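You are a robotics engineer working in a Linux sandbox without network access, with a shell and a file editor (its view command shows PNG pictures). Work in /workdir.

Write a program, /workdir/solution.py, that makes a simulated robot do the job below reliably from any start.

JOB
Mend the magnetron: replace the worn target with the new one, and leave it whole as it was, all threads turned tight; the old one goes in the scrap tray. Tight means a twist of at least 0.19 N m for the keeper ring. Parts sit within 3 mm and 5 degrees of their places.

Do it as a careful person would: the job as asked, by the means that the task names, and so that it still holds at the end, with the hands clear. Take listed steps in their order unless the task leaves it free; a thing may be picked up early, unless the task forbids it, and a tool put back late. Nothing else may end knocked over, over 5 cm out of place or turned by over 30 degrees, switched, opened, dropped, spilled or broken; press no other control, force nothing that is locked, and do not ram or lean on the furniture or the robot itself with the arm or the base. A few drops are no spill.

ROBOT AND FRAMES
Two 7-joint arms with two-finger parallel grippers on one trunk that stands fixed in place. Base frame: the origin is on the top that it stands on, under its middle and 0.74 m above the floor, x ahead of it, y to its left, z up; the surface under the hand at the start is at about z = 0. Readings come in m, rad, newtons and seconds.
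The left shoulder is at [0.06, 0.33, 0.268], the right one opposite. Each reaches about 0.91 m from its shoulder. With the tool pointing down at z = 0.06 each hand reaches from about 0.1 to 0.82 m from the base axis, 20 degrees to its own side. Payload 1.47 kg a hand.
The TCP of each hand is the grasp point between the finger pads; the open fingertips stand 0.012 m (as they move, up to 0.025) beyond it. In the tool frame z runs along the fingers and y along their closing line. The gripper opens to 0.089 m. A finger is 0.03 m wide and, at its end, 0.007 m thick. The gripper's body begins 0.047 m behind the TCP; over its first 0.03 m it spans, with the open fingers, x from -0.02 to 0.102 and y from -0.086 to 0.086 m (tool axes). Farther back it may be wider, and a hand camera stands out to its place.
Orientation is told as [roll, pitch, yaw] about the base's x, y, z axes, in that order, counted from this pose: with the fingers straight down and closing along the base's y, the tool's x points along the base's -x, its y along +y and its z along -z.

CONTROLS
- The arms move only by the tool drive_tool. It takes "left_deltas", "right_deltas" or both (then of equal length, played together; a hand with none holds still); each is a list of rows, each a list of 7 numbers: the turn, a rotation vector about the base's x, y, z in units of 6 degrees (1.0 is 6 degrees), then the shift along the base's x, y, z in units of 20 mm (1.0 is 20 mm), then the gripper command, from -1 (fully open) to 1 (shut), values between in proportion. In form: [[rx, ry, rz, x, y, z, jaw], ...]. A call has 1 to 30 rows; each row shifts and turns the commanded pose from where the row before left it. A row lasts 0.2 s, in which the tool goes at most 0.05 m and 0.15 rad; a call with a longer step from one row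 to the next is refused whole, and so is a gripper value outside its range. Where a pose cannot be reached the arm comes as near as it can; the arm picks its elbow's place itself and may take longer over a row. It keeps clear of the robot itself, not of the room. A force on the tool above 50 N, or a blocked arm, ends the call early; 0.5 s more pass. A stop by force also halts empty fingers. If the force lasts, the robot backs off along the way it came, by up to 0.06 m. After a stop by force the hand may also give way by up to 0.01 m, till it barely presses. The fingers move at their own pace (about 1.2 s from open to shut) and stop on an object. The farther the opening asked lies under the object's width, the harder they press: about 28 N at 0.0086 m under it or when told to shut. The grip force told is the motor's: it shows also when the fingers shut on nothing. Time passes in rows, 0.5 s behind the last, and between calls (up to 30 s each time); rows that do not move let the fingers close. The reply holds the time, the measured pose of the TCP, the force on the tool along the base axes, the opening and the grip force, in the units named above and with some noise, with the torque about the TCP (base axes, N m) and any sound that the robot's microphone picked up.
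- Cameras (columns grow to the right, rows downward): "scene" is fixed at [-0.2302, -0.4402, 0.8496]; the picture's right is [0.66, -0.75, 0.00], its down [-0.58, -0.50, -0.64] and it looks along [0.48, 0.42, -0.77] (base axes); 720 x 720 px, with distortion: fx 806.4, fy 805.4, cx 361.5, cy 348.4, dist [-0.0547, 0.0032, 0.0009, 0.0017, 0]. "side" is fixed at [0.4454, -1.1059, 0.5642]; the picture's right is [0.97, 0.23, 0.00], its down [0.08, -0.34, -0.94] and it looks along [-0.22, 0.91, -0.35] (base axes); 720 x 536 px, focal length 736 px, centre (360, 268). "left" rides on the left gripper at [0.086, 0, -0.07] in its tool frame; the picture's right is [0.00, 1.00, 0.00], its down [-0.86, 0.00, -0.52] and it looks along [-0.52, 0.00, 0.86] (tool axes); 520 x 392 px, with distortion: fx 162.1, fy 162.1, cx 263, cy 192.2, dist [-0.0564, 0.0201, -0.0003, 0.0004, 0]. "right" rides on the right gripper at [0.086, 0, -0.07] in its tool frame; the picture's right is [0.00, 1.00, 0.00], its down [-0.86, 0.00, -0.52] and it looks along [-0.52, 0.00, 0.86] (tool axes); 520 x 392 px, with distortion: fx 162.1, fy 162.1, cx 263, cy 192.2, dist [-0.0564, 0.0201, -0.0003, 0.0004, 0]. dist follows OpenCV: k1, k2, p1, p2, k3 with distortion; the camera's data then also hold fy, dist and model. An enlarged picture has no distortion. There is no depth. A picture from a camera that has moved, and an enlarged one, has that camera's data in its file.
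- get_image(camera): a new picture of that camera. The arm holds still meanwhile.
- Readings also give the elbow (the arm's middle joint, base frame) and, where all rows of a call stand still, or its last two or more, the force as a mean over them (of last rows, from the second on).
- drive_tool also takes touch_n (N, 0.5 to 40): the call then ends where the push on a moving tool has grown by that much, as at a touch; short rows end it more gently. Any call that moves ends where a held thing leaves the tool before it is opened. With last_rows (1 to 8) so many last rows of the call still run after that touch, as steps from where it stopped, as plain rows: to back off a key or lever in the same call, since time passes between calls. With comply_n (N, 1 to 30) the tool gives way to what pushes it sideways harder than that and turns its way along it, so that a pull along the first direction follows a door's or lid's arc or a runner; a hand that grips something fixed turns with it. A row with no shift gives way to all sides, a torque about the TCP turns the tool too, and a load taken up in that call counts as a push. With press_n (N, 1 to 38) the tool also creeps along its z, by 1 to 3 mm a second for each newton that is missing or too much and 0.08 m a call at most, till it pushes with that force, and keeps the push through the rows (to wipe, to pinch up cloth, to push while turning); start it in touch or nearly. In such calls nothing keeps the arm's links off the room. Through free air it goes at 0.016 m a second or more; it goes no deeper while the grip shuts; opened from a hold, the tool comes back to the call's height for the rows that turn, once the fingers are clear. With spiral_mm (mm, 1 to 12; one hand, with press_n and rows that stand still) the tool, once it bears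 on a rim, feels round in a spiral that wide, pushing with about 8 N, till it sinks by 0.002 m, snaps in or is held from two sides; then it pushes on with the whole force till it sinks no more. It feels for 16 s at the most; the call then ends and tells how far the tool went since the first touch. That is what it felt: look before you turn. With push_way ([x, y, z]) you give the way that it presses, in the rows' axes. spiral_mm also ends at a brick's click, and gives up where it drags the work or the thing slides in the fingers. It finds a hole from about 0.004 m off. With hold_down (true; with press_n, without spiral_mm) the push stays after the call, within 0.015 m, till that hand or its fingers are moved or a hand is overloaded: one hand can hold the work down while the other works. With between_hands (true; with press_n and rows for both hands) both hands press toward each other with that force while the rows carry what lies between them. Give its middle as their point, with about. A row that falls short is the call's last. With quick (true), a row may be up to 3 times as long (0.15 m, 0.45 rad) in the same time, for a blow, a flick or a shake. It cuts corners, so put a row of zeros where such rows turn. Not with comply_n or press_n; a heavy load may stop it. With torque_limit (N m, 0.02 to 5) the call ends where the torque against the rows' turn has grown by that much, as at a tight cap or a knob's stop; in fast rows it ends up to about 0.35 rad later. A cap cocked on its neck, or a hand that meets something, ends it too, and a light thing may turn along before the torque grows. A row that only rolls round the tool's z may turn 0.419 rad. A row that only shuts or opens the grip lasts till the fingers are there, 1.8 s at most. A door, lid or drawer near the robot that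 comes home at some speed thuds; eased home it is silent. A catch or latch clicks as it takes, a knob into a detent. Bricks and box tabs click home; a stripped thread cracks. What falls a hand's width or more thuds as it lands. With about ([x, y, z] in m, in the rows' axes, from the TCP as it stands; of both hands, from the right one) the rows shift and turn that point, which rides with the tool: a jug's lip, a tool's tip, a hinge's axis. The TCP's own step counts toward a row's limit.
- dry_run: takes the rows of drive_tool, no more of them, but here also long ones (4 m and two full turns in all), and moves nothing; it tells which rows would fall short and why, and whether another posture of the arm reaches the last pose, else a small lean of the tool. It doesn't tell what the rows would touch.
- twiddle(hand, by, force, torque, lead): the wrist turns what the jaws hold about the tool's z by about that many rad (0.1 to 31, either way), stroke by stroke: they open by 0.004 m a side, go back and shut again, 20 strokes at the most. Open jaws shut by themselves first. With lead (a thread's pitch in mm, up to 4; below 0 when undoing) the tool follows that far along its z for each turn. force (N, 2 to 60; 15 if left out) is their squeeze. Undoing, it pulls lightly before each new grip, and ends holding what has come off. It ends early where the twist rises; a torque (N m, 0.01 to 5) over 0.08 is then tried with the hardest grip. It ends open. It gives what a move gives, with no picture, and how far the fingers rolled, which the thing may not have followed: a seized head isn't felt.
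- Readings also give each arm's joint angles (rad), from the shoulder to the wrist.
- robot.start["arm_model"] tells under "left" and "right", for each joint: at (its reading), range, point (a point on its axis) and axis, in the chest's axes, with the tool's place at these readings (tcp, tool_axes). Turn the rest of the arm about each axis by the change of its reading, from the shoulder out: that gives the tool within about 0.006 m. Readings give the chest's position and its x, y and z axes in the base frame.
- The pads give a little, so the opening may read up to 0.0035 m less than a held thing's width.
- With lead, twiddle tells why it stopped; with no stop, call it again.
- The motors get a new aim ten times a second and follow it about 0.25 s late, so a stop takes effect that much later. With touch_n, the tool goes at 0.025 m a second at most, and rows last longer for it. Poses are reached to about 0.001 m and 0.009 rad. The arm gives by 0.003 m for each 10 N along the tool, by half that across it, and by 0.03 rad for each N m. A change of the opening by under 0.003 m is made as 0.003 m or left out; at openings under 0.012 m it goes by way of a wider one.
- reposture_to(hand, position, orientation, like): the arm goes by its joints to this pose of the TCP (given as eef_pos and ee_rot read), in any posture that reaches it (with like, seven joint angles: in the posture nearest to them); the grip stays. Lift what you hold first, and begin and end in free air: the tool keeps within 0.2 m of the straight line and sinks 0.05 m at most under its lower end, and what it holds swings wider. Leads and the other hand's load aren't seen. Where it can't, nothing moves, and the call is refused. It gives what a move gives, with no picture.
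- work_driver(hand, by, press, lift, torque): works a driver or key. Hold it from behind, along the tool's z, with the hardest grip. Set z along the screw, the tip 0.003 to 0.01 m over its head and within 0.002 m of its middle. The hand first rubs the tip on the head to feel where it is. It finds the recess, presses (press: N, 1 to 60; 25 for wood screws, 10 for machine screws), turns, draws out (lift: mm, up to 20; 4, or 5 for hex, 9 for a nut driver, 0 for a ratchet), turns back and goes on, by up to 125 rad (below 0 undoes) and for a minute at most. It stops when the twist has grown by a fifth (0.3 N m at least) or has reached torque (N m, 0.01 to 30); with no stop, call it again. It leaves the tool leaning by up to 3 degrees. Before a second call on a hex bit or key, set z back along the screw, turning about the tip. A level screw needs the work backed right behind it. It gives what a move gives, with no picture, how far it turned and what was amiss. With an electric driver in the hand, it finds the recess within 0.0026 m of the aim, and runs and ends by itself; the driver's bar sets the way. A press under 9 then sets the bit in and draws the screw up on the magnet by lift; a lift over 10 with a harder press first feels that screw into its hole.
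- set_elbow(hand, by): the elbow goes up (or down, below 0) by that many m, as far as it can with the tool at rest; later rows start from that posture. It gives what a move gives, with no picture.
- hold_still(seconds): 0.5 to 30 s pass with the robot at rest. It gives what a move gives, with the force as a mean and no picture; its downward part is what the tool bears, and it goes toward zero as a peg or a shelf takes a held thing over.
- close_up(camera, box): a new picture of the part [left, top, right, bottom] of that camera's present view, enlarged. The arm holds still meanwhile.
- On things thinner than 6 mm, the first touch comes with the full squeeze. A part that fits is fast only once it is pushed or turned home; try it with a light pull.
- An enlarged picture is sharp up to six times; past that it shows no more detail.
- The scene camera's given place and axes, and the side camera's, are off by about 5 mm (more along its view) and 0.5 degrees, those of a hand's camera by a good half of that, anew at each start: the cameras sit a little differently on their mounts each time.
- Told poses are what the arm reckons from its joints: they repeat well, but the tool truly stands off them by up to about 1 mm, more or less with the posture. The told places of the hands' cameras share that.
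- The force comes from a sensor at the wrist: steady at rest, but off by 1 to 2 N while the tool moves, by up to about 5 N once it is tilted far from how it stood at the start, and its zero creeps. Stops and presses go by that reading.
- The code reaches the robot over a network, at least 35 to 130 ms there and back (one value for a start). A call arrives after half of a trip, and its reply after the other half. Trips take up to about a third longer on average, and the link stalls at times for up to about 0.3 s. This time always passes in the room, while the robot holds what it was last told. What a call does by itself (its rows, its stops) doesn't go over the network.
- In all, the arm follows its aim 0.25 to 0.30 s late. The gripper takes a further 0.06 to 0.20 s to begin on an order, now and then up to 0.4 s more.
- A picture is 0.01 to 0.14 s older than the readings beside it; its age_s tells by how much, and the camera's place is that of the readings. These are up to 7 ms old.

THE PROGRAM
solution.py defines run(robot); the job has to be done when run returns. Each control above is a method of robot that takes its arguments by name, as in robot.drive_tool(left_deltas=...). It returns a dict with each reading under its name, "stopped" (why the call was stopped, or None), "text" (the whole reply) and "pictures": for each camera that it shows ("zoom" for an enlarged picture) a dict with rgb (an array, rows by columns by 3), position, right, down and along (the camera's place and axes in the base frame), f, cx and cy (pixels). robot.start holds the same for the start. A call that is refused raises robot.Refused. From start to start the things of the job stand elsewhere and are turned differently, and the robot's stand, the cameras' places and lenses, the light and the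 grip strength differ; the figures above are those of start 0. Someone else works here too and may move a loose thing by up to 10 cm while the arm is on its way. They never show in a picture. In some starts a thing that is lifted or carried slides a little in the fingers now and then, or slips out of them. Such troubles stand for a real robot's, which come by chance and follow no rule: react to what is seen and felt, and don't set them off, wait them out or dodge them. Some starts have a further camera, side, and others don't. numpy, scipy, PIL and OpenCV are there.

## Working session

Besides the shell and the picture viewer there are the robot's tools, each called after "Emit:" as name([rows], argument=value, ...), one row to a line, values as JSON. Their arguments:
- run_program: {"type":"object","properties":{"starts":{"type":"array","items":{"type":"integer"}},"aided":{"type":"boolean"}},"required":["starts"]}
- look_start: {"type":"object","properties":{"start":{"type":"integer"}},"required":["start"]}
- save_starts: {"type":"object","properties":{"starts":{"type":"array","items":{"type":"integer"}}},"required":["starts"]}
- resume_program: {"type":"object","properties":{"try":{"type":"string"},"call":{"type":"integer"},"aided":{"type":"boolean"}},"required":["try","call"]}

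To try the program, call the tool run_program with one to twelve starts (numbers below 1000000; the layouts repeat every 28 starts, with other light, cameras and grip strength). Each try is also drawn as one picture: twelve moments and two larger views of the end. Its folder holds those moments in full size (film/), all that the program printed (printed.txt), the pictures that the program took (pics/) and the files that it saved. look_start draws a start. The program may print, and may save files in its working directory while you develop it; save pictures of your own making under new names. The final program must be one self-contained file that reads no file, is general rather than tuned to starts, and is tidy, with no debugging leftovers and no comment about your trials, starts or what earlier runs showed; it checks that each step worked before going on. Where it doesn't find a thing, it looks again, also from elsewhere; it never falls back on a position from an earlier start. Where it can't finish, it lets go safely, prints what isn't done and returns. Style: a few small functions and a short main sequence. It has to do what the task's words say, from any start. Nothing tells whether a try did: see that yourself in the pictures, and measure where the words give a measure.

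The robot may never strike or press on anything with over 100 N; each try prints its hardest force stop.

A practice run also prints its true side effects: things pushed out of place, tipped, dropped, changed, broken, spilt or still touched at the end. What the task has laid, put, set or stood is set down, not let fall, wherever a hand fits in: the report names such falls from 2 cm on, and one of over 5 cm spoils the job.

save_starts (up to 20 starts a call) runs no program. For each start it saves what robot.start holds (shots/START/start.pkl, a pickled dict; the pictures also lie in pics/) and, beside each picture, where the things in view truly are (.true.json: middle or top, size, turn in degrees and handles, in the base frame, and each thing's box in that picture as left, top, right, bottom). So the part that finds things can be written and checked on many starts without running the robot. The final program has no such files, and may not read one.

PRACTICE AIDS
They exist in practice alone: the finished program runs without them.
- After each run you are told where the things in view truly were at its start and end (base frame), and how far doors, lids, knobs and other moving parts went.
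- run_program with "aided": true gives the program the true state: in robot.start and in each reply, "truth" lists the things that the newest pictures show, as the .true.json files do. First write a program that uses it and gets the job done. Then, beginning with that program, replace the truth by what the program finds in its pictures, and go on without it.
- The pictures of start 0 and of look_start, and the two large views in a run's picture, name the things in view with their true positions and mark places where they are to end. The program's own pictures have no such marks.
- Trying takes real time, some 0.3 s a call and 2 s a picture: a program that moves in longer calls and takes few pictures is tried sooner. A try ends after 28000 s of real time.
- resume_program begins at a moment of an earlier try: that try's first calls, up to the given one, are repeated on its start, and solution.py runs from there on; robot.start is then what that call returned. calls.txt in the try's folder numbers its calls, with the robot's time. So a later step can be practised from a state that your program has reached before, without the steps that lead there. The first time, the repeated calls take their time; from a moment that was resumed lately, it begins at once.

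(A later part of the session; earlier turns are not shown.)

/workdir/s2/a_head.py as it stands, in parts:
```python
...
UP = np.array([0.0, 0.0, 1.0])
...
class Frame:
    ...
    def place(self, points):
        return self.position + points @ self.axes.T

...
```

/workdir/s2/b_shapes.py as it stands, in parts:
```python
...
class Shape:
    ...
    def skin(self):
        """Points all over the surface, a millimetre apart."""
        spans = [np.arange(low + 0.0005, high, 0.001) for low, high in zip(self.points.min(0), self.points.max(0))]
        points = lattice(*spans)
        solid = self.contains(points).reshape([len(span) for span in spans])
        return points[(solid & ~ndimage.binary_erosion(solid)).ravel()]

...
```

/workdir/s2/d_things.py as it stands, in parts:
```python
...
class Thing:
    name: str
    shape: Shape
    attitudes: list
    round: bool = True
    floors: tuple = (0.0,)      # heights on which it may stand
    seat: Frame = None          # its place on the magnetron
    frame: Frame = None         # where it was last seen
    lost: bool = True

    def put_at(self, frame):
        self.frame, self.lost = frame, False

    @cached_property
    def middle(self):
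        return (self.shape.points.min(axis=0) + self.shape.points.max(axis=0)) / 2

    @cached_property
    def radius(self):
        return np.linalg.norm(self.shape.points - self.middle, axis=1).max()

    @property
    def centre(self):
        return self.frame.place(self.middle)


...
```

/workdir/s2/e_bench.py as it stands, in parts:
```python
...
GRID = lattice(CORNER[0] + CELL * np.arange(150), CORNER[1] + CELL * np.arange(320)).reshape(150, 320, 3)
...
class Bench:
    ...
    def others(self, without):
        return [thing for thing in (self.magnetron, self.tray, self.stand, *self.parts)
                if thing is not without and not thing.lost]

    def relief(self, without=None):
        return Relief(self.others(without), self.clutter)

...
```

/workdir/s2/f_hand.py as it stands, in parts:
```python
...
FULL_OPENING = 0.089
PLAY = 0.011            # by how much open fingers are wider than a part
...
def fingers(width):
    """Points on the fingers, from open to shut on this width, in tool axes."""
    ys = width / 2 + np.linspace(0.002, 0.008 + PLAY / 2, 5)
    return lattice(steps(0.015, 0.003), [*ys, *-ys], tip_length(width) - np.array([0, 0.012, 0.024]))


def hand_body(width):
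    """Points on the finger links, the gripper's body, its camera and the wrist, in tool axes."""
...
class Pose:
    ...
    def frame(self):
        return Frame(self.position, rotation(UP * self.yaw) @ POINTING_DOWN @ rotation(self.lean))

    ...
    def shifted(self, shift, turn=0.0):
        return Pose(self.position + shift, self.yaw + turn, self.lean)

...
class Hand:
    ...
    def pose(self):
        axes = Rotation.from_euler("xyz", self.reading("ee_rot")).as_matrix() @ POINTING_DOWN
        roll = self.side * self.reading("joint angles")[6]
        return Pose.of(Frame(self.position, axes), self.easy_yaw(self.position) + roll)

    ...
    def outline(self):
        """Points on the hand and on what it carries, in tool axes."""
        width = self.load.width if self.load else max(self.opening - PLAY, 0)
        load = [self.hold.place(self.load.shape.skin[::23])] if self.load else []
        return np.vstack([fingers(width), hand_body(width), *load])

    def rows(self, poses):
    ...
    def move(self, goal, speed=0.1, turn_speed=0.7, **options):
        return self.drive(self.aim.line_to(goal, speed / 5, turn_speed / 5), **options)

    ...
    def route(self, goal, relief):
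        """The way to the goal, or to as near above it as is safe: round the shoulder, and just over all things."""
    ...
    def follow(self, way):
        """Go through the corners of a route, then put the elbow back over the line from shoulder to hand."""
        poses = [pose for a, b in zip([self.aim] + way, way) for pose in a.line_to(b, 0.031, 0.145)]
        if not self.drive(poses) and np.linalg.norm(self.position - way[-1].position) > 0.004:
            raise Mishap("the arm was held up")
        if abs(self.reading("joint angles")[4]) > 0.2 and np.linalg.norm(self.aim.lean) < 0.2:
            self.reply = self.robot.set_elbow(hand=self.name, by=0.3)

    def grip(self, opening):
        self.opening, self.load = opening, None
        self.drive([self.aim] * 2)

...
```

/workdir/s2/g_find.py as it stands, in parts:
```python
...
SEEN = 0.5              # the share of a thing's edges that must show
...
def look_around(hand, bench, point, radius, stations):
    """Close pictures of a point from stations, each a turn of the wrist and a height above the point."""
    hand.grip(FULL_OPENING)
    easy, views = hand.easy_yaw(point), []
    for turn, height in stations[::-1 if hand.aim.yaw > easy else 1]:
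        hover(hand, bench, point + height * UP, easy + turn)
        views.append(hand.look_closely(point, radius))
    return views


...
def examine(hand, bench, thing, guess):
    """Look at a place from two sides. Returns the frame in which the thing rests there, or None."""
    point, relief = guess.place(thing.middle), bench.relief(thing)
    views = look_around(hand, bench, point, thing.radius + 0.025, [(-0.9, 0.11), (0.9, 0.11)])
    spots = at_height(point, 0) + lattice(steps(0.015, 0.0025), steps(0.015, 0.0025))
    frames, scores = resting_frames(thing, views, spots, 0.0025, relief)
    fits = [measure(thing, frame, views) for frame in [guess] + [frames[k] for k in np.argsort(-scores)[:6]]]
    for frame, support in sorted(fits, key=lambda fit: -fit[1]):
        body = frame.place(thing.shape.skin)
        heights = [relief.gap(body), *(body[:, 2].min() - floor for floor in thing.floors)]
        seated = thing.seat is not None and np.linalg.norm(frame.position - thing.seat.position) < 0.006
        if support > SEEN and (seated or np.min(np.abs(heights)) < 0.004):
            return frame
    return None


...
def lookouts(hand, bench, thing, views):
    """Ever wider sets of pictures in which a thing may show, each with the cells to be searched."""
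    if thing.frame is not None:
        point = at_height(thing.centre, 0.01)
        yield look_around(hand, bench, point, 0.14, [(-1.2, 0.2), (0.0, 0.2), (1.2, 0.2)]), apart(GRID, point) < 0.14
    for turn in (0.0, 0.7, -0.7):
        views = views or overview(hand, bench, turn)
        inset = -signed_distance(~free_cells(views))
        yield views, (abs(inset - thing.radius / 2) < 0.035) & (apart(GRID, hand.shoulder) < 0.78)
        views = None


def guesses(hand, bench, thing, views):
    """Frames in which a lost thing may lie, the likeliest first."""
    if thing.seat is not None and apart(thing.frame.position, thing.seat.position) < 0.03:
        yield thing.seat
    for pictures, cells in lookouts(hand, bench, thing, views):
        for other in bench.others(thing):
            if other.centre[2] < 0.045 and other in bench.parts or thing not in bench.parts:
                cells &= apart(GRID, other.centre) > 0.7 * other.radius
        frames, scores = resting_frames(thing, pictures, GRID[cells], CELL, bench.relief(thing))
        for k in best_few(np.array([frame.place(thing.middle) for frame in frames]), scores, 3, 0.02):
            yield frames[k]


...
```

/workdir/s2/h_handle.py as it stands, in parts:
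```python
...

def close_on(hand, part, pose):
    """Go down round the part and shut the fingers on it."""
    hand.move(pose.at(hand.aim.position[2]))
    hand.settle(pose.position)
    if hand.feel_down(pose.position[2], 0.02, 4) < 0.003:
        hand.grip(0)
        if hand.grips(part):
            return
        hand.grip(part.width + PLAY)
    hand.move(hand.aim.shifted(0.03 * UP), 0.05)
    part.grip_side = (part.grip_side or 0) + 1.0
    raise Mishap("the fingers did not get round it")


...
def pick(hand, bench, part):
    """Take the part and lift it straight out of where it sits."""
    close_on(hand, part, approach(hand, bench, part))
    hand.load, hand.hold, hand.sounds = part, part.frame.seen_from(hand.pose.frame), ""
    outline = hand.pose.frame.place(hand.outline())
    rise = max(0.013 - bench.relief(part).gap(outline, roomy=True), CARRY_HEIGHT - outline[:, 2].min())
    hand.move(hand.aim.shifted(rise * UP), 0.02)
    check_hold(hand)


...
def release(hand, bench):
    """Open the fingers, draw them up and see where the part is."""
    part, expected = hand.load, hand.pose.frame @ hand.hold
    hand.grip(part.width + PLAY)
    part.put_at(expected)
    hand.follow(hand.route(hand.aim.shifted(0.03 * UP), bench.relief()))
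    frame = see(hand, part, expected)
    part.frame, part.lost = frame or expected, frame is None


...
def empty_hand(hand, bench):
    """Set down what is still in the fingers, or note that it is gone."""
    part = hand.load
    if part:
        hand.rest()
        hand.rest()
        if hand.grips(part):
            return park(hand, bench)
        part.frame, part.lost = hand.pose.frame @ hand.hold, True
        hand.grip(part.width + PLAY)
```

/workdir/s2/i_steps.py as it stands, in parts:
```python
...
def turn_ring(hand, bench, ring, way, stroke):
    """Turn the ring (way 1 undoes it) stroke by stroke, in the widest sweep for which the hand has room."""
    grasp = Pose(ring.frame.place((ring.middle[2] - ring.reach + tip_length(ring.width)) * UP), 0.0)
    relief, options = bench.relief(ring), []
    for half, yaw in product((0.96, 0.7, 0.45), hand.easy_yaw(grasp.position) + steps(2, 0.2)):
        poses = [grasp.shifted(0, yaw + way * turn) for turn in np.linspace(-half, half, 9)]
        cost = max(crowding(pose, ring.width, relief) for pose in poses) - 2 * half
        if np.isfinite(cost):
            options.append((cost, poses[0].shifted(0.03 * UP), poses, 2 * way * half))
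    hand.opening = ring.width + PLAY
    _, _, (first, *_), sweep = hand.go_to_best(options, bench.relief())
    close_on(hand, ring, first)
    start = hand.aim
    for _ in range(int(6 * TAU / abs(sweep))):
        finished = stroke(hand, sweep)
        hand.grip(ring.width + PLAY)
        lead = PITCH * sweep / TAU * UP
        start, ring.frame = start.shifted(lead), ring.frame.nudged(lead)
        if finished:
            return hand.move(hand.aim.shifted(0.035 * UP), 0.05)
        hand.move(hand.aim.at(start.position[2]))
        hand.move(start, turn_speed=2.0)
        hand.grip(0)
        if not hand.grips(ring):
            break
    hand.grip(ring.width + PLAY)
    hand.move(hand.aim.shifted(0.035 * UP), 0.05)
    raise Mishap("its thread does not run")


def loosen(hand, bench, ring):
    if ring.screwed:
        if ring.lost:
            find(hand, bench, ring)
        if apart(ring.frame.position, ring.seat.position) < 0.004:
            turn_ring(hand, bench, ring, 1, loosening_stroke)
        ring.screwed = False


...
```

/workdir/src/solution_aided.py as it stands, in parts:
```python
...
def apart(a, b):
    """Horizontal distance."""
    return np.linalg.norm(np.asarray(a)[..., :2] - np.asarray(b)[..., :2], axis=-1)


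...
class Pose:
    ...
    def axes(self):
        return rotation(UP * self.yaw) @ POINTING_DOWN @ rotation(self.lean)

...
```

```bash
cd /workdir && cat > ed.py <<'E'
def sub(path, old, new, count=1):
    s=open('/workdir/s2/'+path).read()
    assert s.count(old)>=1, (path, old)
    assert count!=1 or s.count(old)==1, (path, old, s.count(old))
    open('/workdir/s2/'+path,'w').write(s.replace(old,new))
E
python - <<'E'
from ed import sub
sub('f_hand.py','''        width = self.load.width if self.load else max(self.opening - PLAY, 0)
        load = [self.hold.place(self.load.shape.skin[::23])] if self.load else []
        return np.vstack([fingers(width), hand_body(width), *load])
''','''        widths = [self.load.width] if self.load else np.linspace(0, FULL_OPENING - PLAY, 4)
        load = [self.hold.place(self.load.shape.skin[::23])] if self.load else []
        return np.vstack([*map(fingers, widths), *map(hand_body, widths), *load])
''')
sub('f_hand.py','"""Points on the hand and on what it carries, in tool axes."""','"""Points on the hand with its load, or on the empty hand at any opening, in tool axes."""')
sub('f_hand.py','''    def grip(self, opening):''','''    def rise(self, relief):
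        self.follow(self.route(self.aim.shifted(0.03 * UP), relief))

    def grip(self, opening):''')
sub('d_things.py','''    @cached_property
    def middle(self):''','''    def is_seat(self, frame):
        return self.seat is not None and np.linalg.norm(frame.position - self.seat.position) < 0.006

    @cached_property
    def middle(self):''')
sub('e_bench.py','''    def relief(self, without=None):''','''    def rivals(self, thing):
        """The known things that a search might take for this one."""
        return [other for other in self.others(thing) if type(other) is type(thing) and not other.is_seat(other.frame)]

    def relief(self, without=None):''')
sub('g_find.py','''        for other in bench.others(thing):
            if other.centre[2] < 0.045 and other in bench.parts or thing not in bench.parts:
                cells &= apart(GRID, other.centre) > 0.7 * other.radius
''','''        for other in bench.rivals(thing):
            cells &= apart(GRID, other.centre) > 0.7 * other.radius
''')
sub('g_find.py','''        seated = thing.seat is not None and np.linalg.norm(frame.position - thing.seat.position) < 0.006
        if support > SEEN and (seated or np.min(np.abs(heights)) < 0.004):''','''        if support > SEEN and (thing.is_seat(frame) or np.min(np.abs(heights)) < 0.004):''')
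sub('g_find.py','(abs(inset - thing.radius / 2) < 0.035) &','(inset > thing.radius / 2 - 0.03) & (inset < 0.1) &')
sub('g_find.py','    hand.grip(FULL_OPENING)\n','    hand.opening = FULL_OPENING\n',2)
sub('h_handle.py','def close_on(hand, part, pose):','def close_on(hand, bench, part, pose):')
sub('h_handle.py','    hand.move(hand.aim.shifted(0.03 * UP), 0.05)\n','    hand.rise(bench.relief())\n')
sub('h_handle.py','close_on(hand, part, approach','close_on(hand, bench, part, approach')
sub('h_handle.py','    hand.follow(hand.route(hand.aim.shifted(0.03 * UP), bench.relief()))\n','    hand.rise(bench.relief())\n')
sub('h_handle.py','''        part.frame, part.lost = hand.pose.frame @ hand.hold, True
        hand.grip(part.width + PLAY)
''','''        part.frame, part.lost = hand.pose.frame @ hand.hold, True
        hand.grip(part.width + PLAY)
        hand.rise(bench.relief())
''')
sub('i_steps.py','close_on(hand, ring, first)','close_on(hand, bench, ring, first)')
sub('i_steps.py','return hand.move(hand.aim.shifted(0.035 * UP), 0.05)','return hand.rise(bench.relief())')
sub('i_steps.py','    hand.move(hand.aim.shifted(0.035 * UP), 0.05)\n','    hand.rise(bench.relief())\n')
sub('i_steps.py','if apart(ring.frame.position, ring.seat.position) < 0.004:','if ring.is_seat(ring.frame):')
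E
sh build2.sh dev
```

```text
1319 solution.py
```

Emit:
run_program(starts=[9,7], aided=true)

```text
start 9: the program ran to its end; ended at 990 s after 591 calls; force stops 0; side effects: none; picture: runs/017_start9/film.png
truly, at the start (base frame, m): new target middle [0.132, -0.033, 0.029], turned -85.0 degrees; chimney middle [0.26, 0.13, 0.087], turned -90.0 degrees; ground shield middle [0.26, 0.13, 0.057], turned -90.0 degrees; shutter middle [0.26, 0.105, 0.116], turned -90.0 degrees; head scrap top [0.265, 0.33, 0.004], turned -90.0 degrees; leaflet middle [0.528, 0.098, 0.133], turned -85.0 degrees; glove box middle [0.565, 0.55, 0.035], turned -86.0 degrees; scrap tray middle [0.265, 0.33, 0.013], turned -90.0 degrees
truly, at the end (base frame, m): new target middle [0.26, 0.13, 0.063], turned -88.0 degrees; chimney middle [0.166, -0.147, 0.012], turned -81.0 degrees; keeper ring middle [0.26, 0.13, 0.062], turned -64.0 degrees; ground shield middle [0.186, -0.095, 0.03], turned 57.0 degrees; shutter middle [0.267, -0.075, 0.015], turned -75.0 degrees; worn target middle [0.266, 0.329, 0.007], turned -90.0 degrees; head scrap top [0.265, 0.33, 0.004], turned -90.0 degrees; scrap tray middle [0.265, 0.33, 0.013], turned -90.0 degrees; leaflet middle [0.528, 0.098, 0.133], turned -85.0 degrees; target stand middle [0.132, -0.033, 0.013], turned -85.0 degrees
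new target: it does not sit in its place
ground shield: it does not sit in its place
Stopped: the ground shield was not found. Not done: press on the ground shield; fit the chimney; press on the shutter

start 7: the program ran to its end; ended at 727 s after 505 calls; force stops 0; side effects: none; picture: runs/017_start7/film.png
truly, at the start (base frame, m): new target middle [0.242, -0.319, 0.029], turned -110.0 degrees; chimney middle [0.21, -0.12, 0.087], turned -90.0 degrees; ground shield middle [0.21, -0.12, 0.057], turned -90.0 degrees; shutter middle [0.21, -0.145, 0.116], turned -90.0 degrees; head scrap top [0.215, 0.08, 0.004], turned -90.0 degrees; leaflet middle [0.457, -0.358, 0.133], turned -70.0 degrees; wash bottle middle [0.517, -0.686, 0.115], turned 60.0 degrees; target stand middle [0.242, -0.319, 0.013], turned -110.0 degrees; scrap tray middle [0.215, 0.08, 0.013], turned -90.0 degrees
truly, at the end (base frame, m): new target middle [0.21, -0.12, 0.063], turned -3.0 degrees; chimney middle [0.21, -0.12, 0.088], turned -89.0 degrees; ground shield middle [0.21, -0.12, 0.058], turned -92.0 degrees; shutter middle [0.21, -0.145, 0.116], turned -90.0 degrees; worn target middle [0.216, 0.078, 0.007], turned -91.0 degrees; head scrap top [0.215, 0.08, 0.004], turned -90.0 degrees; target stand middle [0.242, -0.319, 0.013], turned -110.0 degrees; leaflet middle [0.457, -0.358, 0.133], turned -70.0 degrees; scrap tray middle [0.215, 0.08, 0.013], turned -90.0 degrees
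The magnetron is mended.
```

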